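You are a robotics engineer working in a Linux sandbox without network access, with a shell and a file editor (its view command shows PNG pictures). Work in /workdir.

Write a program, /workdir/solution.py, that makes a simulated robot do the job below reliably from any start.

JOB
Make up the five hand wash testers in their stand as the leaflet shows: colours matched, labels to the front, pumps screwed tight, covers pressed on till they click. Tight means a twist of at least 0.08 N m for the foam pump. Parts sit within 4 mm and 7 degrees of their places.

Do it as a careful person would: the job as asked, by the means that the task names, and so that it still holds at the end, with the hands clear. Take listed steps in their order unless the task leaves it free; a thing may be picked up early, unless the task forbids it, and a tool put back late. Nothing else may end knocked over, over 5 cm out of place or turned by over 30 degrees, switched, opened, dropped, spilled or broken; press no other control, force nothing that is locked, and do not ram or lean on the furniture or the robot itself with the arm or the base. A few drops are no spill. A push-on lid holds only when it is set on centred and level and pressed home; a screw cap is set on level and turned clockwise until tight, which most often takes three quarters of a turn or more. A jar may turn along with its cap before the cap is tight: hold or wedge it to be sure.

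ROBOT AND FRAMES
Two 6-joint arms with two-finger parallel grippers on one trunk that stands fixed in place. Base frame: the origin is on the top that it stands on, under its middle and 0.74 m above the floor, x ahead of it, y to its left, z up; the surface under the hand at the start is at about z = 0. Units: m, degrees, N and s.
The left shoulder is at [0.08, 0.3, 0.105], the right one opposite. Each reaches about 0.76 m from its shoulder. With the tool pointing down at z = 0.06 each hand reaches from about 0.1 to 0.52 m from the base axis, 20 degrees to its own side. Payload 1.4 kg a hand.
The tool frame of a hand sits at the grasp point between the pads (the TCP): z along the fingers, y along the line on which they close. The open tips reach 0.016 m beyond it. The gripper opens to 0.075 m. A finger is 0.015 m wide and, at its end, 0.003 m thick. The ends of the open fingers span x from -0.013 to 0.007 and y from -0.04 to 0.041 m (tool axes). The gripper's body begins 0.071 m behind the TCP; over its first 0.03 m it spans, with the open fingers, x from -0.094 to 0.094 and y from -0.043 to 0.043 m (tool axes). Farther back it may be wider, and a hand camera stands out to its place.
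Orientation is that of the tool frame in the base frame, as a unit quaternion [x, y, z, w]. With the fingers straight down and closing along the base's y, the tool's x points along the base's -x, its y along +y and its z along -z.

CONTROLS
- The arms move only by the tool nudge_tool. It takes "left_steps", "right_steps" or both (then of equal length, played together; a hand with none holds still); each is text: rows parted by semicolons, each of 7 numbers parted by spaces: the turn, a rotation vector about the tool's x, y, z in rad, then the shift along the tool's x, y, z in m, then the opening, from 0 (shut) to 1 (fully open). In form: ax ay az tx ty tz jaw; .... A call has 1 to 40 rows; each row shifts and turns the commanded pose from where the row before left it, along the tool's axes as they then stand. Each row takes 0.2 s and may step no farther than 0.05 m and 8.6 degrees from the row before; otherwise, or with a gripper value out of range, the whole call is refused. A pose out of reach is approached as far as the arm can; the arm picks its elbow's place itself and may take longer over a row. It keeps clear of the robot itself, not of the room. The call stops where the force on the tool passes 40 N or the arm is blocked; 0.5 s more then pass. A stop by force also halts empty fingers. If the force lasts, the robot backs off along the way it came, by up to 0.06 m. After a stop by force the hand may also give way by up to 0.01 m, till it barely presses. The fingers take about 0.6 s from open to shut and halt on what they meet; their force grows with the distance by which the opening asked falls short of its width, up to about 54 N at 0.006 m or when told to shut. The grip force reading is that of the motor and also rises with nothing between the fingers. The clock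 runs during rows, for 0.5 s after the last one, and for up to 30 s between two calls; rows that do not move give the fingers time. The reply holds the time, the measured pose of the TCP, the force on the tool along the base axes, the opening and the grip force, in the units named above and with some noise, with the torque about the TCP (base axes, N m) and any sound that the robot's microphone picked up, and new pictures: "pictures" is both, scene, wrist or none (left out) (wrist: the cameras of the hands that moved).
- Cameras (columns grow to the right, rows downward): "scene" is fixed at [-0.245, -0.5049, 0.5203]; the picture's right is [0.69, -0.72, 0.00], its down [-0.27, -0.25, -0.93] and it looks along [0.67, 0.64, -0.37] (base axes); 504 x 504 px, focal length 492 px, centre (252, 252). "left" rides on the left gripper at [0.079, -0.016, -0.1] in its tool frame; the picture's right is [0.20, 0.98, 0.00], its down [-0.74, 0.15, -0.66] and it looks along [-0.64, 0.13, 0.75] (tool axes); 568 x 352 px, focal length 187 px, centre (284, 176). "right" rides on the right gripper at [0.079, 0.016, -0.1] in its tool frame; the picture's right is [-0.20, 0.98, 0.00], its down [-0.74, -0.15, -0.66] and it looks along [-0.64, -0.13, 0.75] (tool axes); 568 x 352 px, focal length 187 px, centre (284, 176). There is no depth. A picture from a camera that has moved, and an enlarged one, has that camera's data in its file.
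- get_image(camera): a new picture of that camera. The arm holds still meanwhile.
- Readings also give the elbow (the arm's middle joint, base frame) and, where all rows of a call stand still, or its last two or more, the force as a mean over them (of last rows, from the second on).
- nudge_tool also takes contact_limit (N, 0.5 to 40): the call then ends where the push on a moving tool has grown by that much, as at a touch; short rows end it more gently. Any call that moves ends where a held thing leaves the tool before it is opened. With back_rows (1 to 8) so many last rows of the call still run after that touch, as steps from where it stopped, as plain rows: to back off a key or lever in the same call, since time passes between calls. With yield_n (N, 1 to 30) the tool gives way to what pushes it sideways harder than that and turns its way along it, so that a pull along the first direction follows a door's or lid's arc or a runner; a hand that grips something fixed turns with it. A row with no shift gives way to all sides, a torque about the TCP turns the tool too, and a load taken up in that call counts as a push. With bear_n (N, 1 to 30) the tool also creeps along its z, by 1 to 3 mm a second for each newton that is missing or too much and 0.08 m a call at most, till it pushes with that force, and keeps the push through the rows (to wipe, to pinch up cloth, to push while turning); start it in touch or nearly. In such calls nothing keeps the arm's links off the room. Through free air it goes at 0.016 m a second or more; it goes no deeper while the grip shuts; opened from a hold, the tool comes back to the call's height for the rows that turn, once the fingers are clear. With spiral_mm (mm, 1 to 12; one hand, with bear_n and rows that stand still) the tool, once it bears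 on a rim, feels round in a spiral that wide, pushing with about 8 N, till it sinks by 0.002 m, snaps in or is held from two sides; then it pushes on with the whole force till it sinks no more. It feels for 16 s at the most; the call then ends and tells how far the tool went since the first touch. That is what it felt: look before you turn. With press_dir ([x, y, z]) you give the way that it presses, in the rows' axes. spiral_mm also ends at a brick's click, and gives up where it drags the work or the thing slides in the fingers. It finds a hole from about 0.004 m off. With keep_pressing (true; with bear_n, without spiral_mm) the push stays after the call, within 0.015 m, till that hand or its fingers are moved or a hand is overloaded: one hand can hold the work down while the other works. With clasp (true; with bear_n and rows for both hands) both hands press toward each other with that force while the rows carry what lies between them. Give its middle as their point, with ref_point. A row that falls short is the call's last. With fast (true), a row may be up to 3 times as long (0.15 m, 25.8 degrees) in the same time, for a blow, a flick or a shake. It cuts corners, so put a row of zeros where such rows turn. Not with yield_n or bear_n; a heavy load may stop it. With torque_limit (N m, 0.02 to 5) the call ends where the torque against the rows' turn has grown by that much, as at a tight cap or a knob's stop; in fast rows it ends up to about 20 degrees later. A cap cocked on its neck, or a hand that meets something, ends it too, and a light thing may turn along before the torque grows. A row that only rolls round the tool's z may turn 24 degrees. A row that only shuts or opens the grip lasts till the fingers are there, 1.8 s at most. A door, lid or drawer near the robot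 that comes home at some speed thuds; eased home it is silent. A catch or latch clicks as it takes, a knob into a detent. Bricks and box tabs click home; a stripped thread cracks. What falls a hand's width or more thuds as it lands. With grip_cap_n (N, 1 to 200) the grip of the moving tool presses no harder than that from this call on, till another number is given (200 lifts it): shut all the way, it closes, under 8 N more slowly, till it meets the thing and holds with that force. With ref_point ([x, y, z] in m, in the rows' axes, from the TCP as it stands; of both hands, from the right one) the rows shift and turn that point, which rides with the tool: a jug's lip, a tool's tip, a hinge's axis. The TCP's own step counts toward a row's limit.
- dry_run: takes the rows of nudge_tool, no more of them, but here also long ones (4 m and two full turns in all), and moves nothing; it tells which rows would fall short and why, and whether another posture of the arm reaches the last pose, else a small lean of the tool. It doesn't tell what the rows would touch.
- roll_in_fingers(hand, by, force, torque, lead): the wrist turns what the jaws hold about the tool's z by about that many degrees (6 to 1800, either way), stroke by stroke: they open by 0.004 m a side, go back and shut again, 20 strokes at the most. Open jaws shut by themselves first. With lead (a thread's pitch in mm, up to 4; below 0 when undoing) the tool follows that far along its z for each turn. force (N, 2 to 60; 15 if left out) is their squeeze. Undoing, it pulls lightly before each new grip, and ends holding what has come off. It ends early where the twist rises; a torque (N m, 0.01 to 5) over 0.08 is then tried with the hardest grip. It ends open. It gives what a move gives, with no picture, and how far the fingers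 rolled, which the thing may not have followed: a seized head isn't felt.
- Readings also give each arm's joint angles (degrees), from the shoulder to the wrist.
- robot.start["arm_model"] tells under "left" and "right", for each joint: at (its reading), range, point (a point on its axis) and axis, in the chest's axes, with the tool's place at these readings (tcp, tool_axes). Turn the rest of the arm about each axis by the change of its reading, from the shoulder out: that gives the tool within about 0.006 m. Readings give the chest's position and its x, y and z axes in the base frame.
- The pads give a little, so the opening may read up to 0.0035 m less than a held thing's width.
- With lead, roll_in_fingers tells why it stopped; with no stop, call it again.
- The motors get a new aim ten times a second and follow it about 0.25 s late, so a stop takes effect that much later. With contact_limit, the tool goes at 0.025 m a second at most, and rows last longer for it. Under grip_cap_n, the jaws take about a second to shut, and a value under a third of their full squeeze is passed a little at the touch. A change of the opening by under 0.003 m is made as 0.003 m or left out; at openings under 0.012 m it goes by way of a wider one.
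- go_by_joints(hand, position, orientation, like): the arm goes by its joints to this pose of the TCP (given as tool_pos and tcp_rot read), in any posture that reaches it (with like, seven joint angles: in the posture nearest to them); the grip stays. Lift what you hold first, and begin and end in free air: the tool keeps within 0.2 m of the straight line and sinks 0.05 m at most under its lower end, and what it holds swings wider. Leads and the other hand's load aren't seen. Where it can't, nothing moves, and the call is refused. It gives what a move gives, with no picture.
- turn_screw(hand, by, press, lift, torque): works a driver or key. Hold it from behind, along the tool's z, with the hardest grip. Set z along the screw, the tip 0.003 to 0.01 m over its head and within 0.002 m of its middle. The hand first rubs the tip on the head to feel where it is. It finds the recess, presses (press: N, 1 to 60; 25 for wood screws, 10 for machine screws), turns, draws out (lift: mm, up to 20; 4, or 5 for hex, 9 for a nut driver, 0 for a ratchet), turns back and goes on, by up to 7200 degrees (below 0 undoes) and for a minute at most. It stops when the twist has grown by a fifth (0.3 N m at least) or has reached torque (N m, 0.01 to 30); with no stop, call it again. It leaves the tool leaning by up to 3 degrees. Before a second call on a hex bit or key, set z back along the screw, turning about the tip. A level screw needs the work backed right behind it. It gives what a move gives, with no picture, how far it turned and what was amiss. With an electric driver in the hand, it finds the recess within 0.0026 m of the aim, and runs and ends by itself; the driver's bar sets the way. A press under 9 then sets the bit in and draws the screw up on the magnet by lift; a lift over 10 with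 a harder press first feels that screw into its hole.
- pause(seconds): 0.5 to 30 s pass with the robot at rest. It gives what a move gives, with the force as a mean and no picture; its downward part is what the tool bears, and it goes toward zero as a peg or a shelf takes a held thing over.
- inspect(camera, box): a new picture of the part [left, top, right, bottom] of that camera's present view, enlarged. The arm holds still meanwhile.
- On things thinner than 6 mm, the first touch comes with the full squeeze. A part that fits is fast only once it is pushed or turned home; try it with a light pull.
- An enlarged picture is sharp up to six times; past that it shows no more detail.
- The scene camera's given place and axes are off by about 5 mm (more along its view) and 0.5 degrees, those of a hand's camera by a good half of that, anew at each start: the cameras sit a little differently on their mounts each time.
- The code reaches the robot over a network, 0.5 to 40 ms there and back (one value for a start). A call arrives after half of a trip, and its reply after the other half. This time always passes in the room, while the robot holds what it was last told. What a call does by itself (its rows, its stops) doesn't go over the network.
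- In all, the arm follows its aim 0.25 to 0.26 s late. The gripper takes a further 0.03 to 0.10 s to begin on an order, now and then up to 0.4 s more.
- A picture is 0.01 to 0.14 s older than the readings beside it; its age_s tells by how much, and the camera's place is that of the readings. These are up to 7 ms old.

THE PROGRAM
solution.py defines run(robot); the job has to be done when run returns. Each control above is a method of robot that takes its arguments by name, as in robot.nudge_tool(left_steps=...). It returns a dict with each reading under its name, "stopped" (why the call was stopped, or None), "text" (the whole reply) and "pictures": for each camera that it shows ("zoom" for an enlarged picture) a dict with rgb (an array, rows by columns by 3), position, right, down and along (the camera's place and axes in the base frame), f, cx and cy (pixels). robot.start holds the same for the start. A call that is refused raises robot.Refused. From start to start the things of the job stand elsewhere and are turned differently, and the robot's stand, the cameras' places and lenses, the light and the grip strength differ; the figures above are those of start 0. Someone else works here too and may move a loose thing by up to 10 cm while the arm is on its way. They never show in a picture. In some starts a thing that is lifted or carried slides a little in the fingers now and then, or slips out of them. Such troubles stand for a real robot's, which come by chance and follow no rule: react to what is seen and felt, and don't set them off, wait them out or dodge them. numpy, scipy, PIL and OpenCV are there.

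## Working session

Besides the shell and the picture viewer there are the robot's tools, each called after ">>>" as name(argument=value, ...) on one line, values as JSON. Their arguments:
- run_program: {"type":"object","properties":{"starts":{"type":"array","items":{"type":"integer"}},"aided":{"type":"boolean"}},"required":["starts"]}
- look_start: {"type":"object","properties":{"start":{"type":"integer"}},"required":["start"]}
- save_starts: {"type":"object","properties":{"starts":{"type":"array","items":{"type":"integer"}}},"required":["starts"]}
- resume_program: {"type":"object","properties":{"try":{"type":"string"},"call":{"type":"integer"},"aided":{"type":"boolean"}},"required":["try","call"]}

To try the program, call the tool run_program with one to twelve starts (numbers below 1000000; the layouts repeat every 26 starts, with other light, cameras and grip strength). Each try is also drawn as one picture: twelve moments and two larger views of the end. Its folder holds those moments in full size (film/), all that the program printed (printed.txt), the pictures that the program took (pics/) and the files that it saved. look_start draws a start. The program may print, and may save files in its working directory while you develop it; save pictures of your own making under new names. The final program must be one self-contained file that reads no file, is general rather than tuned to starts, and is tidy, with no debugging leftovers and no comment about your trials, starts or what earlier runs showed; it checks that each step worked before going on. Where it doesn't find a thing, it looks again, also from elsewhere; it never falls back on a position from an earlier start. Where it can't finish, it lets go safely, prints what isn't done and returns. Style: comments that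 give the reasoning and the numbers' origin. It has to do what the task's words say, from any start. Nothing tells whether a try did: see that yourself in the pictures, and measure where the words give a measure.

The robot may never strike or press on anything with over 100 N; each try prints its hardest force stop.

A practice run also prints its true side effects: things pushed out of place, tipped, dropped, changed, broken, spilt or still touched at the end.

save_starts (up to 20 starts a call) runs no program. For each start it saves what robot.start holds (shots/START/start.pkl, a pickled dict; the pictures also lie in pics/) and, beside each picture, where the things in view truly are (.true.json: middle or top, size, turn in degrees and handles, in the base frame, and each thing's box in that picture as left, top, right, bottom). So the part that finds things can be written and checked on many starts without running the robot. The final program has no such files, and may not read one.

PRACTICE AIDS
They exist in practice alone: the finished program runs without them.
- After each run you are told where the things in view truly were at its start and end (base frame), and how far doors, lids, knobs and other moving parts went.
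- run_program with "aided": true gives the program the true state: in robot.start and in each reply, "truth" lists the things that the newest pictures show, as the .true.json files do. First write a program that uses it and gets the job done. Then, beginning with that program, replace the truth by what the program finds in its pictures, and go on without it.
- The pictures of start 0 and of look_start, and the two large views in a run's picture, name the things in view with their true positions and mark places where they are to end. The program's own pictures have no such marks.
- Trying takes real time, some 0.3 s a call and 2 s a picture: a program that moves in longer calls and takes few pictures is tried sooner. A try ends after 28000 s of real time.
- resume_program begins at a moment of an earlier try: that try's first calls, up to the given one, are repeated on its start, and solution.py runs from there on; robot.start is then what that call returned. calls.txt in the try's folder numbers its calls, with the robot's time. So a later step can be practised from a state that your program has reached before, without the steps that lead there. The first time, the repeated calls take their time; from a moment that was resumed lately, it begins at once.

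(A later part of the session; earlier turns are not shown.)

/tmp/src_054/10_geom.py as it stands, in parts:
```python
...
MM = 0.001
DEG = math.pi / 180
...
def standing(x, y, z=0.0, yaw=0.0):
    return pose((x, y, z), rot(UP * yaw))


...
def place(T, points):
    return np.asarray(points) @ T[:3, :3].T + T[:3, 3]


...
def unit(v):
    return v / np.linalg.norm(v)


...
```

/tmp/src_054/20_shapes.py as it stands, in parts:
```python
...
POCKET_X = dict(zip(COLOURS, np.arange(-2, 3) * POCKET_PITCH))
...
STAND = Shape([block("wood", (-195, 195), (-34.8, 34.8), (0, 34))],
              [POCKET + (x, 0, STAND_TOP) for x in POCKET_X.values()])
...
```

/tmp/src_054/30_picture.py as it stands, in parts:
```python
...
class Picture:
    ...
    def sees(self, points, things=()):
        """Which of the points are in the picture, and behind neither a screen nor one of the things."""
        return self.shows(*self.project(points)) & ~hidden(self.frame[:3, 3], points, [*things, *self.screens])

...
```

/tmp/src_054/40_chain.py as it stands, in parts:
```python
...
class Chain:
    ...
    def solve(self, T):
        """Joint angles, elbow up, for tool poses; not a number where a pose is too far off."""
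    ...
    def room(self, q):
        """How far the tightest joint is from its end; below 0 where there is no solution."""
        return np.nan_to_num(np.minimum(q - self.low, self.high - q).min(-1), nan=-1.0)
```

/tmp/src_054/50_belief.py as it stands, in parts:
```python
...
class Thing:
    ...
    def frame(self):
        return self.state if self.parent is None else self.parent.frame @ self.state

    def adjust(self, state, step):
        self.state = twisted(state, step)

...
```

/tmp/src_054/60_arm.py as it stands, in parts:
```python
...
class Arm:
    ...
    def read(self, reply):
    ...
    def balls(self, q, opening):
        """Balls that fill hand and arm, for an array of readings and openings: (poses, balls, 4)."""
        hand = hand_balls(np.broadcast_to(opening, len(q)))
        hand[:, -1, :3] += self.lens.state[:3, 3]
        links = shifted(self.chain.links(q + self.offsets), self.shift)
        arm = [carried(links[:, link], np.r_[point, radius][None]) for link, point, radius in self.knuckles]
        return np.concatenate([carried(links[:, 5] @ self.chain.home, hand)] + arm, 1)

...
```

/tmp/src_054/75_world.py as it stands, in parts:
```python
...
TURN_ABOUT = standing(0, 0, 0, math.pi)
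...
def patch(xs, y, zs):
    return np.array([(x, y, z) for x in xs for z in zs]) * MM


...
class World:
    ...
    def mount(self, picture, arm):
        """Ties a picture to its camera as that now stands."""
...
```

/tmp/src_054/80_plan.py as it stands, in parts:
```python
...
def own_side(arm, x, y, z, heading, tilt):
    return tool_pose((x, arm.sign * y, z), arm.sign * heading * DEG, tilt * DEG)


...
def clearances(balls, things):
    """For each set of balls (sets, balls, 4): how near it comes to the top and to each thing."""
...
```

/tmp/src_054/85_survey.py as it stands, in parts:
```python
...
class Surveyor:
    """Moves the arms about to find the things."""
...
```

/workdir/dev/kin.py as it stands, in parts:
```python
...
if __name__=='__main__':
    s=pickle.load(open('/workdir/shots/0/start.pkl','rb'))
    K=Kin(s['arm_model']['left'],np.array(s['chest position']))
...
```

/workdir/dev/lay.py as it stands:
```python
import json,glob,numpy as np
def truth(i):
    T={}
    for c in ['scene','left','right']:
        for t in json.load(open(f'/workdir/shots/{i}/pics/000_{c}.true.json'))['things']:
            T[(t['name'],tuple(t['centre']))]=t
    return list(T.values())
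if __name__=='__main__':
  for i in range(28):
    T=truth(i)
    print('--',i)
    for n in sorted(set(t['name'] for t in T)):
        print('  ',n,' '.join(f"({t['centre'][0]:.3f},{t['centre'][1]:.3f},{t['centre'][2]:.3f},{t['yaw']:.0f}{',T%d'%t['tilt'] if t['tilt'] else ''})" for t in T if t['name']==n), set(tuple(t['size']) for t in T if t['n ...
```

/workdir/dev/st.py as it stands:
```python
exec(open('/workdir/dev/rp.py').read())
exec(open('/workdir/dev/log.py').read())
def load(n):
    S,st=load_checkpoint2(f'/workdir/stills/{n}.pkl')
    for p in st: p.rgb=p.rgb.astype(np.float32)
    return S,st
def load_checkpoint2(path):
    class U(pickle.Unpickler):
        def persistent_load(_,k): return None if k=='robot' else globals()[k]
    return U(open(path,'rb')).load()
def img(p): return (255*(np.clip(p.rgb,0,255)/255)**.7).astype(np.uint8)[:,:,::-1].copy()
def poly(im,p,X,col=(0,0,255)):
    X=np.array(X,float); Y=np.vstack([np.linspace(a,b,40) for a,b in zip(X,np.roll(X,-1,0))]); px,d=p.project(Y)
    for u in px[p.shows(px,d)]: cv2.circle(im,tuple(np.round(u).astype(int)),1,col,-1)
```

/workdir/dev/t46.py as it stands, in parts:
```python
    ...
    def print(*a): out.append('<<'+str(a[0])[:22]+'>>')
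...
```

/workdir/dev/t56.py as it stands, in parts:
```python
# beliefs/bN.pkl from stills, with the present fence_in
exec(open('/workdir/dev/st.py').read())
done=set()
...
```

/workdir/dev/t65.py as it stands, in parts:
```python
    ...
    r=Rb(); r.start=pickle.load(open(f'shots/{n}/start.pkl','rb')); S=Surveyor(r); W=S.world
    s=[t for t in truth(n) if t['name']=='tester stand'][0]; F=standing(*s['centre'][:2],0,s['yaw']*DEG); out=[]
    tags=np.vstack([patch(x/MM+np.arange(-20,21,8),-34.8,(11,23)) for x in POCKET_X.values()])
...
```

```bash
cd /workdir && cat > dev/t66.py <<'EOF'
exec(open('/workdir/dev/st.py').read())
from lay import truth
class Rb: pass
r=Rb(); r.start=pickle.load(open('shots/0/start.pkl','rb')); S=Surveyor(r); W=S.world
Fs=[]
for n in range(26):
    s=[t for t in truth(n) if t['name']=='tester stand'][0]; Fs.append(standing(*s['centre'][:2],0,s['yaw']*DEG))
tags=np.vstack([patch(x/MM+np.arange(-20,21,8),-34.8,(11,23)) for x in POCKET_X.values()])
def ev(arm,q):
    arm.q=q; arm.adjust(arm.state,0); p=W.mount(W.whole[arm.side],arm); p.screens=arm.fingers+arm.body[-1:]; out=[]
    for F in Fs:
        e=0
        for T in (F,F@TURN_ABOUT):
            if unit(p.frame[:3,3]-place(T,STAND.middle+(0,STAND.low[1],0)))@T[:3,1]<-.25: e+=p.sees(place(T,tags)).sum()/30
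        out.append(e)
    return np.array(out)
base=sum(ev(a,q) for a,q in S.lookouts); weak=base<4; print('weak layouts',np.flatnonzero(weak))
R=[]
for v in itertools.product((.14,.18,.34,.38),(.03,.12,.2,.3),(.22,.26),(-150,-120,-60,-30,0,30,120,150),(-30,-15,0,15)):
    tot=0; ok=True
    for arm in S.arms:
        q=arm.solve(own_side(arm,*v))
        if arm.chain.room(q)<6*DEG or clearances(arm.balls(q[None],.075),S.planner.own)[0,1:].min()<.02: ok=False; break
        tot=tot+ev(arm,q)
    if ok: R.append((round((tot+base).min(),1),round(tot[weak].min(),1),round(tot[weak].mean(),1),v,round(arm.balls(q[None],.075)[0,:,0].max(),2)))
for x in sorted(R,reverse=True)[:8]: print(x)
print('present reach',[round(a.balls(q[None],.075)[0,:,0].max(),2) for a,q in S.lookouts[::2]])
EOF
python3 dev/t66.py | sed 's/np.float64//g'
```

```text
weak layouts [ 0  2  3  4  5  6  7 14 15 16 17 18 21 22 23]
((1.3), (0.0), (2.0), (0.38, 0.12, 0.22, -150, -30), (0.41))
((0.0), (0.0), (0.8), (0.34, 0.2, 0.22, -150, -30), (0.37))
present reach [(0.3), (0.39), (0.42), (0.3), (0.44), (0.31), (0.4), (0.33)]
```

```bash
cd /workdir && cat src/85_survey.py
```

```text
# ---------------------------------------------------------------- looking round

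# Left hand's x, y, z, heading and tilt; mirrored for the right. They lie above all the parts. The first four
# see the whole top between them, and turn the wrist enough to tell its joints' offsets apart.
LOOKOUTS = [(0.24, 0.24, 0.23, 0, 0), (0.35, 0.27, 0.3, -120, -30), (0.3, 0.03, 0.28, 40, -30),
            (0.2, 0.03, 0.3, 0, -20), (0.38, 0.3, 0.22, 0, 20), (0.27, 0.3, 0.25, 100, 0),
            (0.36, 0.08, 0.24, -90, -10), (0.3, 0.2, 0.28, -150, -10)]
PARKED = (0.21, 0.30, 0.30, 0, 40)


class Surveyor:
    """Moves the arms about to find the things."""

    def __init__(self, robot):
        self.world = World(robot)
        self.planner = Planner(self.world)
        self.belief, self.arms = self.world.belief, self.world.arms
        self.parked = {arm: arm.eased(own_side(arm, *PARKED)) for arm in self.arms}
        self.lookouts = [(arm, arm.eased(own_side(arm, *view))) for view in LOOKOUTS for arm in self.arms]

    def shift(self, arm, choices):
        """Takes an arm round the other one to the first of these readings that it can get to."""
        for q in choices:
            way = [] if np.array_equal(q, arm.q) else self.planner.route(arm, q, arm.partner.body)
            if way:
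                arm.go(way)
            if way is not None:
                return bool(way)
        raise Trouble(f"the {arm.side} arm can't get out of the way")

    def park(self, arm):
        self.shift(arm, [self.parked[arm]])

    def travel(self, arm, path, part=None, frame=None):
        """Takes an arm to the first of the readings, with the other one clear of them all and watching the part."""
        way = self.planner.route(arm, path[0]) if arm.chain.room(np.array(path)).min() > 0 else None
        if way is None:
            raise Trouble(f"the {arm.side} arm has no clear way")
        if self.shift(arm.partner, self.planner.perches(arm, way + list(path), part, frame)) and part:
            self.look(arm.partner)
        arm.go(way, then=path)

    def view_from(self, arm, q):
        """A picture from a lookout, or from where the arm has got to if its way there fails."""
        try:
            self.travel(arm, [q])
        except Trouble as trouble:
            print(trouble)
        return self.world.shoot(arm)

    def look(self, arm, wanted=None):
        """Corrects the belief by a hand's whole picture, which also shows whether things have been moved,
        and by the other cameras' close views of a part that it is after."""
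        world = self.world
        world.allow_for_touches(wanted)
        pictures = [world.shoot(arm)]
        if wanted:
            pictures += world.close_views([arm.partner, None], grown(wanted, 15 * MM))
        world.follow_up(pictures, world.fit(*pictures), wanted)
        world.read_faces(*pictures)

    def close_ups(self, arm, part):
        """Enlarged pictures of a part and of where it may get to, from all cameras: one judges distance badly."""
        self.world.allow_for_touches()
        near_goal = size(gap(part.frame, part.goal)[:3]) < 0.1
        frames = [part.frame, part.goal if near_goal else shifted(part.frame, -UP * SLIDE)]
        focus = np.vstack([place(T, part.shape.corners) for T in frames])
        return self.world.close_views([arm, arm.partner, None], focus)

    def examine(self, arm, part):
        """Corrects the belief by close views of a part, and tells how much of its outline they show."""
        pictures = self.close_ups(arm, part)
        if not pictures:
            return 0.0
        share = self.fit_in_hand(arm, pictures) if part is arm.held else share_met(self.world.fit(*pictures)[part])
        self.world.read_faces(*pictures)
        return share

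    def fit_in_hand(self, arm, pictures):
        """A held part can slide along the pads and swing between them: it has, if that fits clearly better."""
        part, belief = arm.held, self.belief
        # One that is part way into something is hardly free to swing, and less of it shows.
        trust = 0.5 if self.planner.rise(part, part.frame) > HOVER else 0.8

        def trials():
            yield part.state, 0.5, 1.0
            if best[0] < 0.6:
                yield part.state, 4, 0.85
            if best[0] < 0.5:
                for frame in likeliest(part, arm.frame @ slid(part.state), pictures, self.world.known(part), 4):
                    yield inverse(arm.frame) @ frame, 4, trust

        saved, best = belief.save(), (-1, None)
        for part.state, amount, discount in trials():
            slide, swing = amount * np.array([(1, 0.2, 1), (0.4, 1.6, 0.4)])
            belief.doubt(part, slide, swing, arm.frame @ pose(PAD))
            best = max(best, (discount * share_met(self.world.fit(*pictures)[part]), belief.save()), key=FIRST)
            belief.restore(saved)
        belief.restore(best[1])
        return best[0]

    def seen_on_base(self, arm, part, height, least):
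        """Whether close views show a part on its base, about this high over its seat. If not, it is lost."""
        world, level = self.world, pose(UP * height)
        world.stack(part, level)
        pictures = self.close_ups(arm, part)
        saved, best = self.belief.save(), (-1, None)
        for posture in [level, *COCKED] if part.kind is PUMPS and height > THREAD / 2 else [level]:
            if best[0] < 0.65:
                world.stack(part, posture)
                best = max(best, (share_met(world.fit(*pictures)[part]), self.belief.save()), key=FIRST)
                self.belief.restore(saved)
        self.belief.restore(best[1])
        # Lower than its seat it can't be, unless the base is not where it is taken to be.
        if best[0] > least and gap(part.goal, part.frame)[2] > -5 * MM:
            world.read_faces(*pictures)
        else:
            self.belief.restore(saved)
            world.lose(part)
        return part.found

    def first_survey(self):
        world = self.world
        first = world.robot.start["pictures"]
        pictures = [world.develop(first["scene"])]
        for arm in self.arms:
            # The fingers' outline tells where the camera sits on the hand.
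            pictures.append(world.develop(first[arm.side], arm))
            self.belief.fit(pictures[-1:], arm.fingers, [])
        for arm in self.arms:
            arm.follow([arm.eased(shifted(arm.frame, (-0.02, 0, 0.09))), self.parked[arm]])
        for arm in self.arms:
            pictures += [self.view_from(arm, q) for each, q in self.lookouts[:8] if each is arm]
            # The right arm stays at its last lookout, where it hides least from the scene camera.
            if arm.side == "left":
                self.park(arm)
        pictures.append(world.shoot())
        world.find_stand(pictures[:1] + pictures[3:])
        for arm, q in self.lookouts[8:]:
            if not world.stand.found:
                pictures.append(self.view_from(arm, q))
                world.find_stand(pictures[-1:])
        if not world.stand.found:
            raise Trouble("the stand is not to be seen")
        for camera in [world.camera] + [arm.lens for arm in self.arms]:
            world.align([picture for picture in pictures if picture.camera is camera])
        # What is plain to see comes first, so that a doubtful match can't take another part's paint.
        for least, ways in ((0.6, 1), (0.55, 2), (0.4, 2), (None, None)):
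            stills = []
            for picture in pictures:
                world.recall(picture)
                world.fit(picture)
                world.read_faces(picture)
                stills.append(picture.still())
            world.count_pockets(stills)
            for part in world.parts:
                if least and not part.found:
                    world.find(part, stills, least, ways)
            if least and not world.rack.found:
                world.find_rack(stills)
            self.planner.fence_in(stills)
        return stills

    def look_round(self):
        """Looks from one place after another until no part is missing and each standing bottle's front is known."""
        world, stills = self.world, []

        def open_questions():
            return [part for part in world.parts if not part.sought
                    and (not part.found or (part.kind is BOTTLES and part.upright and part.facing < 1.5))]

        if not open_questions():
            return
        near = open_questions()[0].frame[:3, 3]
        views = sorted(self.lookouts, key=lambda view: size(view[0].forward(view[1])[:2, 3] - near[:2]))
        for arm, q in [(None, None)] + [(arm, None) for arm in self.arms] + views:
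            picture = world.shoot(arm) if q is None else self.view_from(arm, q)
            world.follow_up([picture], world.fit(picture), None)
            world.read_faces(picture)
            stills.append(picture.still())
            # The fewer the pictures, the better a match has to be.
            for part in open_questions():
                if not part.found and len(stills) > 2:
                    self.search(arm, part, stills, max(0.7 - 0.025 * len(stills), 0.4))
            if not open_questions():
                return
        for part in open_questions():
            part.sought = True

    def search(self, arm, part, stills, least):
        """Looks for a missing part in the pictures. One that was lost over its seat may well have fallen into it."""
        if part.moves and size(gap(part.frame, part.goal)[:2]) < 0.05:
            if any(self.seen_on_base(arm, part, part.kind.gates[-1, 0] * share, least) for share in (0.8, 0.2)):
                return
        self.world.find(part, stills, least, 3 if len(stills) > 4 else 2)
        self.world.read_faces(*stills)
```

```bash
cd /workdir && cat src/75_world.py
```

```text
# ---------------------------------------------------------------- the work top as seen

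TURN_ABOUT = standing(0, 0, 0, math.pi)
END_OVER = pose(COVER_TOP, rot((math.pi, 0, 0)))


def patch(xs, y, zs):
    return np.array([(x, y, z) for x in xs for z in zs]) * MM


def grown(thing, margin):
    """The corners of a box round a thing, with a margin."""
    return place(thing.frame, list(itertools.product(*zip(thing.shape.low - margin, thing.shape.high + margin))))


class World:
    """The robot, the things of the job, and all looking at them."""

    def __init__(self, robot):
        self.robot, self.belief = robot, Belief()
        first = robot.start["pictures"]
        self.balance = {name: grey_balance(data["rgb"]) for name, data in first.items()}
        self.whole = {name: Picture(data, 1) for name, data in first.items()}
        lenses = {name: picture.frame for name, picture in self.whole.items()}
        self.camera = self.belief.admit(Thing(None, lenses["scene"]), [5 * MM, 5 * MM, 8 * MM] + [0.5 * DEG] * 3)
        self.arms = [Arm(robot, side, self.belief, lenses[side]) for side in ("left", "right")]
        self.arms[1].partner, self.arms[0].partner = self.arms
        self.stand, self.rack = Thing(STAND, np.eye(4), name="stand"), Thing(RACK, np.eye(4), name="rack")
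        self.bottles = [Part(BOTTLES, colour, self.stand) for colour in COLOURS]
        self.pumps = [Part(PUMPS, bottle.colour, bottle) for bottle in self.bottles]
        self.covers = [Part(COVERS, pump.colour, pump) for pump in self.pumps]
        self.parts, self.spots, self.surroundings = self.bottles + self.covers + self.pumps, TOP, []
        self.things = [self.belief.admit(thing, np.zeros(6)) for thing in [self.stand, self.rack] + self.parts]

    def known(self, but=None):
        return [thing for thing in self.things if thing.found and thing is not but]

    def lay(self, thing, frame, shift_mm, turn_deg):
        """Takes a thing to rest by itself at about this place. Even on the flat, a pump can have various slants."""
        self.belief.put(thing, frame)
        height, lean = (shift_mm, turn_deg) if thing.askew else (0.2, 0.15)
        self.belief.doubt(thing, (shift_mm, shift_mm, height), (lean, lean, turn_deg))
        if thing.shape is PUMP:
            slant = (1, 1, 0) if thing.upright else (0, 2.5, 0)
            self.belief.doubt(thing, (0.5, 0.5, 0.5), slant, thing.frame @ pose(thing.kind.grip))
        thing.found = True

    def stack(self, part, posture):
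        """Takes a part to be on its base, about in this posture from its seat. Only a pump can lean much there."""
        lean = 4 if part.kind is PUMPS else 2
        self.belief.put(part, part.goal @ posture, part.base)
        self.belief.doubt(part, (0.6, 0.6, 3), (lean, lean, 0) if part.kind.round else (0.7, 0.7, 1.5))
        part.found, part.askew = True, False

    def lose(self, part):
        self.belief.attach(part, None)
        part.found = part.fast = False

    def allow_for_touches(self, wanted=None):
        """Any touch can shift the stand a little, and the part that a hand is after."""
        self.belief.doubt(self.stand, (0.4, 0.4, 0.01), (0.01, 0.01, 0.15))
        if wanted and wanted.parent is None:
            self.belief.doubt(wanted, (1, 1, 0.02), (0.02, 0.02, 1.5))

    # ---- pictures

    def shoot(self, arm=None, focus=None):
        """A picture from a hand or from the scene camera; with a focus, enlarged to just hold these points."""
        name = arm.side if arm else "scene"
        if focus is None:
            return self.develop(self.robot.get_image(camera=name)["pictures"][name], arm)
        whole = self.mount(self.whole[name], arm)
        pixels = np.clip(whole.project(focus)[0], 0, whole.extent)
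        half = whole.extent / 2 * np.clip(1.15 * (np.ptp(pixels, axis=0) / whole.extent).max(), 1 / 6, 0.9)
        middle = np.clip((pixels.max(0) + pixels.min(0)) / 2, half, whole.extent - half)
        box = np.round(np.r_[middle - half, middle + half]).astype(int).tolist()
        return self.develop(self.robot.inspect(camera=name, box=box)["pictures"]["zoom"], arm)

    def close_views(self, eyes, focus):
        """Enlarged pictures of some points from each hand, or the scene camera (None), that can see a part of them."""
        wholes = [self.mount(self.whole[arm.side if arm else "scene"], arm) for arm in eyes]
        return [self.shoot(arm, focus) for arm, whole in zip(eyes, wholes) if whole.sees(focus).mean() > 0.1]

    def develop(self, data, arm=None):
        return self.mount(Picture(data, self.balance[arm.side if arm else "scene"]), arm)

    def mount(self, picture, arm):
        """Ties a picture to its camera as that now stands."""
        picture.camera = arm.lens if arm else self.camera
        picture.frame, picture.replies = picture.camera.frame, [each.reply for each in self.arms]
        picture.screens = [thing for each in self.arms for thing in each.body if thing is not picture.camera]
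        eye = picture.frame[None, :3, 3]
        picture.screens += [thing for thing in self.surroundings
                            if thing.shape.distance(place(inverse(thing.frame), eye))[0] > 10 * MM]
        return picture

    def recall(self, picture):
        """Sets the arms, in the belief, as they stood for an earlier picture."""
        for arm, reply in zip(self.arms, picture.replies):
            if reply is not arm.reply:
                arm.read(reply)
        picture.frame = picture.camera.frame

    def fit(self, *pictures, start=None):
        """Corrects the belief by pictures of one moment and tells how well each thing's outline was met.

        `start` is a first guess at the correction. If little fits, the first picture's camera may be far off
        and is searched for; if that fails too, the pictures are not used.
        """
        things, saved = self.known(), self.belief.save()
        for search in (False, True):
            start = coarse_correction(self.belief, pictures[0], things) if search and pictures else start
            support = self.belief.fit(pictures, things, things, start)
            if share_met(sum(support.values(), np.zeros(2))) > 0.3:
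                return support
            self.belief.restore(saved)
        for picture in pictures:
            picture.frame = picture.camera.frame
        return {thing: counts * (1, 0) for thing, counts in support.items()}

    def read_faces(self, *pictures):
        """Weighs up what outlines don't tell: which side has the stand's tags, a bottle's label, a cover's top."""
        for picture, thing in itertools.product(pictures, [self.stand] + self.bottles + self.covers):
            if thing.found:
                sign, reverse = (self.top_sign, END_OVER) if thing.shape is COVER else (self.front_sign, TURN_ABOUT)
                thing.facing += sign(picture, thing, thing.frame) - sign(picture, thing, thing.frame @ reverse)
                if thing.facing < 0:
                    self.reverse(thing, reverse)

    def paint_at(self, picture, points, look, but):
        """The paint's share at those of the points that are in view."""
        return look_up(picture.share(look), picture.project(points[picture.sees(points, self.known(but))])[0])

    def front_sign(self, picture, thing, frame):
        """Above 0 if the -y face, with the thing at frame, looks like a front; below 0 if it looks plain."""
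        to_eye = picture.frame[:3, 3] - place(frame, thing.shape.middle + (0, thing.shape.low[1], 0))
        if unit(to_eye) @ frame[:3, 1] > -0.2:
            return 0.0

        def seen(points, look):
            return self.paint_at(picture, place(frame, points), look, but=thing)

        if thing is self.stand:
            tags = [patch(x / MM + np.arange(-20, 21, 8), -34.8, (11, 23)) for x in POCKET_X.values()]
            painted = sum(seen(tag, colour).sum() for tag, colour in zip(tags, COLOURS))
            return (painted - seen(np.vstack(tags), "wood").sum()) / 30
        # Paint above and below the label shows that nothing unknown hides the face.
        border, label = (seen(patch(range(-14, 15, 7), -15.7, zs), thing.colour) for zs in ((22, 68), (36, 44, 52, 60)))
        return (1 - 2 * label).sum() / 20 if len(border) >= 3 and border.mean() > 0.6 else 0.0

    def top_sign(self, picture, cover, frame):
        """Above 0 if the upper end, with the cover at frame, is evenly lit; below 0 if it is darker inside its rim."""
        to_eye = picture.frame[:3, 3] - place(frame, COVER_TOP)
        squarely = unit(to_eye) @ frame[:3, 2]
        rings = place(frame, [ring(0, radius, n=4) + COVER_TOP for radius in (6, 10, 13, 13.7, 14.4, 15.1)])
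        paint = self.paint_at(picture, rings[3], cover.colour, but=cover) if squarely > 0.3 else []
        if len(paint) < 14 or np.mean(paint) < 0.5:
            return 0.0
        # An open end's rim is brighter than its middle by a fifth or more. A view counts fully from 1 px a mm.
        colour = np.log(np.ptp(picture.sample(picture.project(rings)[0]), axis=2) + 4)
        rim = np.median(colour[2:].max(0) - colour[:2].mean(0))
        return np.clip(0.12 - rim, -0.5, 0.15) * min(squarely * picture.f * MM / size(to_eye), 1)

    def reverse(self, thing, half_turn):
        """Gives a thing half a turn in the belief; its outline, and what rides on it, stay put."""
        for rider in self.things:
            if rider.parent is thing:
                rider.state = half_turn @ rider.state
        thing.state, thing.origin, thing.facing = thing.state @ half_turn, thing.origin @ half_turn, -thing.facing
        P, M = self.belief.P, own_axes(half_turn)
        P[thing.slot, :] = M @ P[thing.slot, :]
        P[:, thing.slot] = P[:, thing.slot] @ M.T

    # ---- searching

    def try_places(self, thing, frames, pictures, shift_mm=5, turn_deg=8):
        """Fits the thing from each of the frames. Returns the best share of its outline met, and where."""
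        saved, was_found, best = self.belief.save(), thing.found, (0.0, None)
        for frame in frames:
            self.lay(thing, frame, shift_mm, turn_deg)
            share = share_met(self.belief.fit(pictures, [thing], self.known())[thing])
            if thing.shape is PUMP and not thing.upright and not thing.askew:
                self.lay(thing, along_tube(thing.frame, pictures), 2, 2)
                share = share_met(self.belief.fit(pictures, [thing], self.known())[thing])
            if place(thing.frame, thing.shape.corners)[:, 2].min() > -6 * MM:    # not sunk into the top
                best = max(best, (share, thing.frame), key=FIRST)
            self.belief.restore(saved)
        thing.found = was_found
        return best

    def spots_near(self, thing, within):
        return self.spots[np.linalg.norm((self.spots - place(thing.frame, thing.shape.middle))[:, :2], axis=1) < within]

    def find(self, part, pictures, least, ways):
        """Takes the best place for a part, if at least that share of its outline is met there.

        The ways are tried until one fits well: 1 the proper way up, 2 also lying, 3 also askew near its last place.
        """
        known, best = self.known(but=part), (least, None, False)
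        for k, rest in enumerate(part.kind.rests if ways > 1 else part.kind.rests[:1]):
            if best[0] < 0.7 or best[1] is None:
                postures = yaws(rest, 15) if k else rest[None] if part.kind.round else yaws(rest, 20, 180)
                part.askew = False
                share, frame = self.try_places(part, guesses(part, postures, pictures, known, self.spots), pictures)
                best = max(best, (share, frame, False), key=FIRST)
        if ways > 2 and best[0] < 0.7:
            part.askew = True
            frames = guesses_askew(part, pictures, known, self.spots_near(part, 0.35))
            share, frame = self.try_places(part, frames, pictures)
            # With more freedom anything fits a little better.
            best = max(best, (0.85 * share, frame, True), key=FIRST)
        _, frame, part.askew = best
        if frame is not None:
            self.lay(part, frame, 2.5, 4)
            part.facing = 0.0

    def vacant(self, part, picture):
        """Whether the picture has a clear view of the part's place, and none of its paint is there."""
        body = part.shape.painted[0]
        points = place(part.frame, body.centre + 0.7 * (body.coarse - body.centre))
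        paint = self.paint_at(picture, points, part.colour, but=part)
        return len(paint) > 0.7 * len(points) and paint.mean() < 0.15

    def relocate(self, thing, share, pictures, within):
        """Looks near its place for a thing whose outline was poorly met. True if it now fits clearly better."""
        stills = [picture.still() for picture in pictures]
        turned_by = [0] if thing.shape in (PUMP, COVER) and thing.upright else range(-40, 41, 5)
        centred = shifted(thing.frame, -thing.frame[:3, 3] * (1, 1, 0))
        postures = np.array([standing(0, 0, 0, a * DEG) for a in turned_by]) @ centred
        frames = guesses(thing, postures, stills, self.known(but=thing), self.spots_near(thing, within))
        saved = self.belief.save()
        frame = self.try_places(thing, [thing.frame] + frames, stills)[1]
        if frame is not None:
            self.lay(thing, frame, 3, 4)
            if share_met(self.fit(*pictures)[thing], 5) > max(0.45, share + 0.12):
                return True
        self.belief.restore(saved)
        return False

    def follow_up(self, pictures, support, wanted):
        """Deals with loose things that are not where they were. Someone may have moved one by 10 cm."""
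        for thing, counts in support.items():
            share, before = share_met(counts, 5), thing.frame
            if thing in (self.stand, self.rack):
                if share < 0.15 and counts[0] > 80 and self.relocate(thing, share, pictures, 0.12):
                    corners = thing.shape.corners
                    if np.abs(place(thing.frame, corners) - place(before, corners)).max() > 5 * MM:
                        raise Trouble(f"the {thing.name} has been moved")
            elif thing.parent is None and counts[0] > 8 and share < (0.5 if thing is wanted else 0.3):
                # A poor match alone may come from gloss or shade, or from something unknown in the way.
                if any(self.vacant(thing, picture) for picture in pictures) and share < 0.3:
                    thing.found = False
                elif thing is wanted and not self.relocate(thing, share, pictures, 0.04) and share < 0.15:
                    thing.found = False

    def find_stand(self, pictures):
        """Finds the stand in the picture that shows it best. That may be from a camera still degrees off."""
        saved, best = self.belief.save(), (0.0, None, None)
        for picture in pictures:
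            self.recall(picture)
            before = self.belief.save()
            self.lay(self.stand, pocket_row(picture), 15, 5)
            counts = self.belief.fit([picture], [self.stand], self.known())[self.stand]
            best = max(best, (share_met(counts, 100), self.belief.save(), picture), key=FIRST)
            self.belief.restore(before)
        self.stand.found, self.stand.facing = best[0] > 0.4, 0.0
        if self.stand.found:
            self.recall(best[2])
        self.belief.restore(best[1] if self.stand.found else saved)

    def align(self, pictures):
        """Corrects one camera by its pictures of the stand.

        A view of only some pockets can be matched one pocket off, and the stand's foot can be matched to the
        upper edge of its tags. Either would spoil all later views. So the fullest view goes first, then each of
        the others in turn, and then so again from guesses drawn at random, until the views all agree.
        """
        def pockets_shown(picture):
            self.recall(picture)
            return picture.sees(place(self.stand.frame, [(x, 0, STAND_TOP) for x in POCKET_X.values()])).sum()

        pictures = sorted(pictures, key=pockets_shown, reverse=True)
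        saved, best, starts = self.belief.save(), (-1, None), list(1.5 * self.belief.draws(24))
        for first, start in zip(itertools.cycle(range(len(pictures))), [None] * len(pictures) + starts):
            if best[0] < 0.65:
                counts = np.zeros(2)
                for picture in pictures[first:] + pictures[:first]:
                    self.recall(picture)
                    counts += self.fit(picture, start=start if picture is pictures[first] else None)[self.stand]
                best = max(best, (share_met(counts), self.belief.save()), key=FIRST)
                self.belief.restore(saved)
        self.belief.restore(best[1])

    def count_pockets(self, pictures):
        """A stand that is taken to be one pocket farther along also fits fairly well: tries both ways."""
        here = self.stand.frame
        frames = [here @ pose((k * POCKET_PITCH, 0, 0)) for k in (0, -1, 1)]
        frame = self.try_places(self.stand, frames, pictures, 2, 0.5)[1]
        if size(gap(here, frame)[:3]) > POCKET_PITCH / 2:
            self.lay(self.stand, frame, 3, 1)
            self.stand.facing = 0.0

    def find_rack(self, pictures):
        """The rack lies along the pumps that hang in it; any of its five holes may be empty."""
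        spots = np.array([p.frame[:3, 3] for p in self.pumps if p.found and p.upright and p.parent is None])
        if len(spots) >= 2:
            spots *= (1, 1, 0)
            along = np.linalg.svd(spots - spots.mean(0))[2][0]
            centres = [spots[0] + along * k * RACK_PITCH for k in range(-2, 3)]
            frames = [standing(*c, math.atan2(along[1], along[0])) for c in centres
                      if np.abs((spots - c) @ along).max() < 2.5 * RACK_PITCH]
            share, frame = self.try_places(self.rack, frames, pictures, 3, 1.5)
            if share > 0.25:
                self.lay(self.rack, frame, 2, 1)


def share_met(counts, discount=15):
    """The share of an outline that was met by edges; a short outline counts for less."""
    return counts[1] / (counts[0] + discount)
```

```bash
cd /workdir && grep -n "sought\|upright\|facing" src/*.py && cat src/95_job.py && grep -n "class Thing" -A75 src/*.py | cut -d- -f2- | head -130
```

```text
src/20_shapes.py:45:        """Signed distance from the upright, round-cornered box that encloses the piece."""
src/20_shapes.py:159:    """A frame turned about the upright through the base origin, in even steps."""
src/50_belief.py:7:    `facing` sums up the signs that it is believed the right way round. `origin` is where it was last taken from.
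src/50_belief.py:12:        self.slot, self.found, self.askew, self.facing, self.origin = None, False, False, 0.0, state
src/50_belief.py:39:        self.fast = self.sought = self.in_the_way = False
src/50_belief.py:53:    def upright(self):
src/50_belief.py:87:        """Adds doubt along and about the axes of the frame `axes`; by default upright ones at its middle."""
src/75_world.py:44:            slant = (1, 1, 0) if thing.upright else (0, 2.5, 0)
src/75_world.py:126:                thing.facing += sign(picture, thing, thing.frame) - sign(picture, thing, thing.frame @ reverse)
src/75_world.py:127:                if thing.facing < 0:
src/75_world.py:169:        thing.state, thing.origin, thing.facing = thing.state @ half_turn, thing.origin @ half_turn, -thing.facing
src/75_world.py:182:            if thing.shape is PUMP and not thing.upright and not thing.askew:
src/75_world.py:215:            part.facing = 0.0
src/75_world.py:227:        turned_by = [0] if thing.shape in (PUMP, COVER) and thing.upright else range(-40, 41, 5)
src/75_world.py:266:        self.stand.found, self.stand.facing = best[0] > 0.4, 0.0
src/75_world.py:301:            self.stand.facing = 0.0
src/75_world.py:305:        spots = np.array([p.frame[:3, 3] for p in self.pumps if p.found and p.upright and p.parent is None])
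src/80_plan.py:148:        if part.kind is PUMPS or not part.upright:
src/85_survey.py:169:            return [part for part in world.parts if not part.sought
src/85_survey.py:170:                    and (not part.found or (part.kind is BOTTLES and part.upright and part.facing < 1.5))]
src/85_survey.py:188:            part.sought = True
src/90_handle.py:35:                 and not (each.kind is PUMPS and each.upright)]
src/95_job.py:94:        part = min(parts, key=lambda each: carries[each].cost + each.moves + 40 * each.upright)
src/95_job.py:98:                if part.upright:
src/95_job.py:151:                    part.sought, part.moves = False, min(part.moves, MOVES // 2)
# ---------------------------------------------------------------- the job

MOVES = 14    # how often a part is picked up before it is left for the next round
TIGHT = 0.14    # N m: the 0.08 asked for, with a margin for the joints' friction


class Job(Handler):

    def screw(self, pump):
        """Turns the pump clockwise until it is down on the neck and has withstood two strokes in a row.

        The pads slip at 0.01 to 0.02 N m for each newton of squeeze, so 18 N tightens and spares the thread.
        """
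        arm, sweep = self.planner.sweep(pump)
        height, squeeze, withstood = gap(pump.goal, pump.frame)[2], 12 + 6 * pump.fastenings, 0

        def poses():
            return shifted(pump.goal @ sweep, UP * np.clip(height, 0, THREAD))

        arm.opening = SCREW_OPENING
        self.approach(arm, pump, pump.goal, backed(poses()[0], APPROACH), poses())
        self.look(arm)
        arm.line(poses()[0], 0.5)
        self.look(arm)
        for _ in range(4 + 80 // len(sweep)):
            # The pads centre a cocked pump one way only: after a quarter turn the next grip centres it the other way.
            steps = 7 if height > 1.5 * THREAD else len(sweep)
            withstood = withstood + 1 if self.stroke(arm, poses()[:steps], squeeze) else 0
            height = self.measure(arm, pump, height)
            if withstood == 2:
                pump.fast = height < THREAD / 2
                if pump.fast:
                    break
                # It binds while still high, so it is cocked: a stroke backward lets it drop level.
                self.stroke(arm, poses()[::-1], squeeze + 6)
                withstood = 0
        arm.back_off(APPROACH)

    def stroke(self, arm, poses, squeeze):
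        """Goes open to the first pose and shut through the rest. True if the twist stopped that."""
        path = arm.solve(poses)
        here = np.abs(path - arm.q).sum(1).argmin()
        if here:
            arm.follow(path[here - 1::-1])
        arm.settle(poses[0], 2 * MM, PAD)
        arm.jaws(0, squeeze)
        try:
            arm.follow(path[1:], free=False, torque_limit=TIGHT)
        except Stopped:
            pass
        withstood = "torque" in (arm.reply["stopped"] or "")
        arm.jaws(SCREW_OPENING)
        return withstood

    def press(self, cover):
        """Presses on the cover's top, harder step by step, until it is heard to click."""
        arm, tips = self.planner.push(cover)
        corner = place(inverse(tips), COVER_TOP)

        def over(height):
            return shifted(cover.goal @ tips, UP * height)

        arm.opening, arm.sounds = 0.0, ""
        self.approach(arm, cover, cover.goal, backed(over(0), APPROACH / 2), [over(0)])
        self.look(arm)
        arm.line(over(6 * MM), 0.4)
        self.examine(arm, cover)
        arm.settle(over(6 * MM), 1 * MM, corner)
        # Once the fingers rest on the top, friction keeps them in place while the joints' springs are wound up.
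        arm.line(over(-2 * MM), 0.2, free=False)
        touch, per_newton = arm.aim, arm.per_newton(arm.q, place(arm.frame, corner))
        try:
            for force in PUSHES:
                aim = touch + force * per_newton
                if "snap" not in arm.sounds and arm.chain.room(aim) > -3 * DEG:
                    arm.send(np.vstack([np.linspace(arm.aim, aim, 6)[1:], aim]))
        finally:
            cover.fast = "snap" in arm.sounds
        arm.send(np.linspace(arm.aim, touch, 6)[1:])
        arm.back_off(APPROACH / 2)
        self.measure(arm, cover, 0)

    def advance(self, parts):
        """Does the next step for one of the parts: fastens one that is on its base, or moves the easiest."""
        for part in parts:
            if part.placed:
                part.fastenings += 1
                (self.screw if part.kind is PUMPS else self.press)(part)
                if not part.fast:
                    raise Trouble(f"the {part.name} is not fast yet")
                return
        carries = {part: self.planner.carry(part) for part in parts}
        # A lying part goes first: it takes a steeply tilted hand, which needs the next places empty.
        part = min(parts, key=lambda each: carries[each].cost + each.moves + 40 * each.upright)
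        part.moves += 1 if np.isfinite(carries[part].cost) else 3
        if not self.move(part, carries[part]) and not self.make_room(part):
            try:
                if part.upright:
                    raise Trouble(f"no hand can bring the {part.name} to its place")
                self.drag(part)
            finally:
                # Dragged or not, its place may have been misjudged, so it is searched for anew.
                self.world.lose(part)

    def recover(self, arm):
        """Gets a hand empty and into free air after a step has gone wrong."""
        if arm.held:
            # When a thing leaves them, the fingers halt; shutting them tells whether it is still there.
            part, arm.held = arm.held, None
            arm.jaws(0)
            if arm.empty:
                self.world.lose(part)
            else:
                arm.held = part
                self.lift(arm)
                self.deliver(arm, tries=0)
        if not arm.empty and not arm.opening:
            arm.jaws(min(arm.width + SPARE_OPENING, FULL_OPENING))
        if self.planner.hemmed_in(arm):
            arm.back_off(APPROACH)

    def done(self, part):
        return part.placed and (part.fast or part.kind is BOTTLES)

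    def work_through(self, parts):
        """Works until these parts are done or given up."""
        while True:
            self.attempt = None
            self.look_round()
            waiting = [part for part in parts if part.found and not self.done(part)
                       and (part.fastenings < 5 if part.placed else part.moves < MOVES)
                       and (part.kind is BOTTLES or self.done(part.base))]
            if not waiting:
                return
            self.advance(waiting)

    def work(self):
        """Bottles, then pumps, then covers, as the leaflet has it. After any trouble it goes on from what it sees."""
        world, rounds = self.world, 0
        for _ in range(80):
            try:
                for arm in self.arms:
                    self.recover(arm)
                for parts in (world.bottles, world.pumps, world.covers):
                    self.work_through(parts)
                rounds += 1
                if rounds == 3 or all(map(self.done, world.parts)):
                    return
                # What was hidden or hemmed in before may be within reach now that the top is clearer.
                for part in world.parts:
                    part.sought, part.moves = False, min(part.moves, MOVES // 2)
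            except Exception as trouble:    # also a refused call, or a fit that fails in its arithmetic
                print(trouble)
                self.shun_attempt()

    def finish(self):
        """Lets go, takes the hands away and tells what is not done."""
        # The arm that has reached farther over goes first.
        for arm in sorted(self.arms, key=lambda each: each.sign * each.frame[1, 3]):
            try:
                if arm.held:
                    self.abandon(arm)
                self.park(arm)
            except Exception as trouble:
                print(trouble)
        undone = [part.name for part in self.world.parts if not self.done(part)]
        print("Not done: " + ", ".join(undone) if undone else "All five testers are made up.")


def run(robot):
    job = Job(robot)
    try:
        job.first_survey()
        job.work()
    except Exception as trouble:    # whatever it is, the hands still have to let go and get clear
        print(trouble)
    job.finish()
src/50_belief.py:3:class Thing:
4-    """Something with a place. It rides on its parent: a hand, the stand, a bottle or nothing.
5-
6-    `askew` tells that it does not rest flat on the top, so that its height and lean are not known beforehand.
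7-    `facing` sums up the signs that it is believed the right way round. `origin` is where it was last taken from.
8-    """
9-
10-    def __init__(self, shape, state=None, parent=None, colour=None, name=None):
11-        self.shape, self.state, self.parent, self.colour, self.name = shape, state, parent, colour, name
12-        self.slot, self.found, self.askew, self.facing, self.origin = None, False, False, 0.0, state
13-
14-    @property
15-    def frame(self):
16-        return self.state if self.parent is None else self.parent.frame @ self.state
17-
18-    def adjust(self, state, step):
19-        self.state = twisted(state, step)
20-
21-    def motion(self, n):
22-        """How it moves (shift at the base origin, turn) with each of the filter's n numbers."""
23-        M = np.zeros((6, n)) if self.parent is None else self.parent.motion(n)
24-        if self.slot is not None:
25-            M[:, self.slot] = own_axes(self.frame)
26-        return M
27-
28-
29-class Part(Thing):
30-    """A bottle, pump or cover, which is to end at `seat` in the frame of `base`.
31-
32-    `shunned` lists the arms and hand poses with which a step on it went wrong.
33-    """
34-
35-    def __init__(self, kind, colour, base):
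36-        super().__init__(kind.shape, np.eye(4), colour=colour, name=f"{colour} {kind.name}")
37-        self.kind, self.base = kind, base
38-        self.seat = pose((POCKET_X[colour] * (kind is BOTTLES), 0, kind.seat))
39-        self.fast = self.sought = self.in_the_way = False
40-        self.moves, self.fastenings, self.shunned = 0, 0, []
41-
42-    @property
43-    def goal(self):
44-        return self.base.frame @ self.seat
45-
46-    @property
47-    def placed(self):
48-        """Whether it is on its base; a bottle also has to be right down, with its label to the front."""
49-        seated = self.state[0, 0] > 0.9 and self.state[2, 3] < self.kind.seat + 4 * MM
50-        return self.found and self.parent is self.base and (seated or self.kind is not BOTTLES)
51-
52-    @property
53-    def upright(self):
54-        return lean_of(self.frame) < 25 * DEG
55-
56-
57-class Belief:
58-    """One Kalman filter over all that is known only roughly: cameras, joints and things.
59-
60-    The readings are degrees off and the pockets leave under a millimetre, so every picture is used to
61-    correct the arm that took it as well as the things that it shows.
62-    """
63-
64-    def __init__(self):
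65-        self.P, self.members = np.zeros((0, 0)), []
66-
67-    def admit(self, member, sigmas):
68-        member.slot = slice(len(self.P), len(self.P) + len(sigmas))
69-        self.P = block_diag(self.P, np.diag(np.square(sigmas)))
70-        self.members.append(member)
71-        return member
72-
73-    def put(self, thing, frame, parent=None):
74-        """Starts a thing afresh at a place; doubt() then says how well that is known."""
75-        thing.parent, thing.state = parent, frame if parent is None else inverse(parent.frame) @ frame
76-        self.P[thing.slot, :] = self.P[:, thing.slot] = 0
77-
78-    def attach(self, thing, parent):
```

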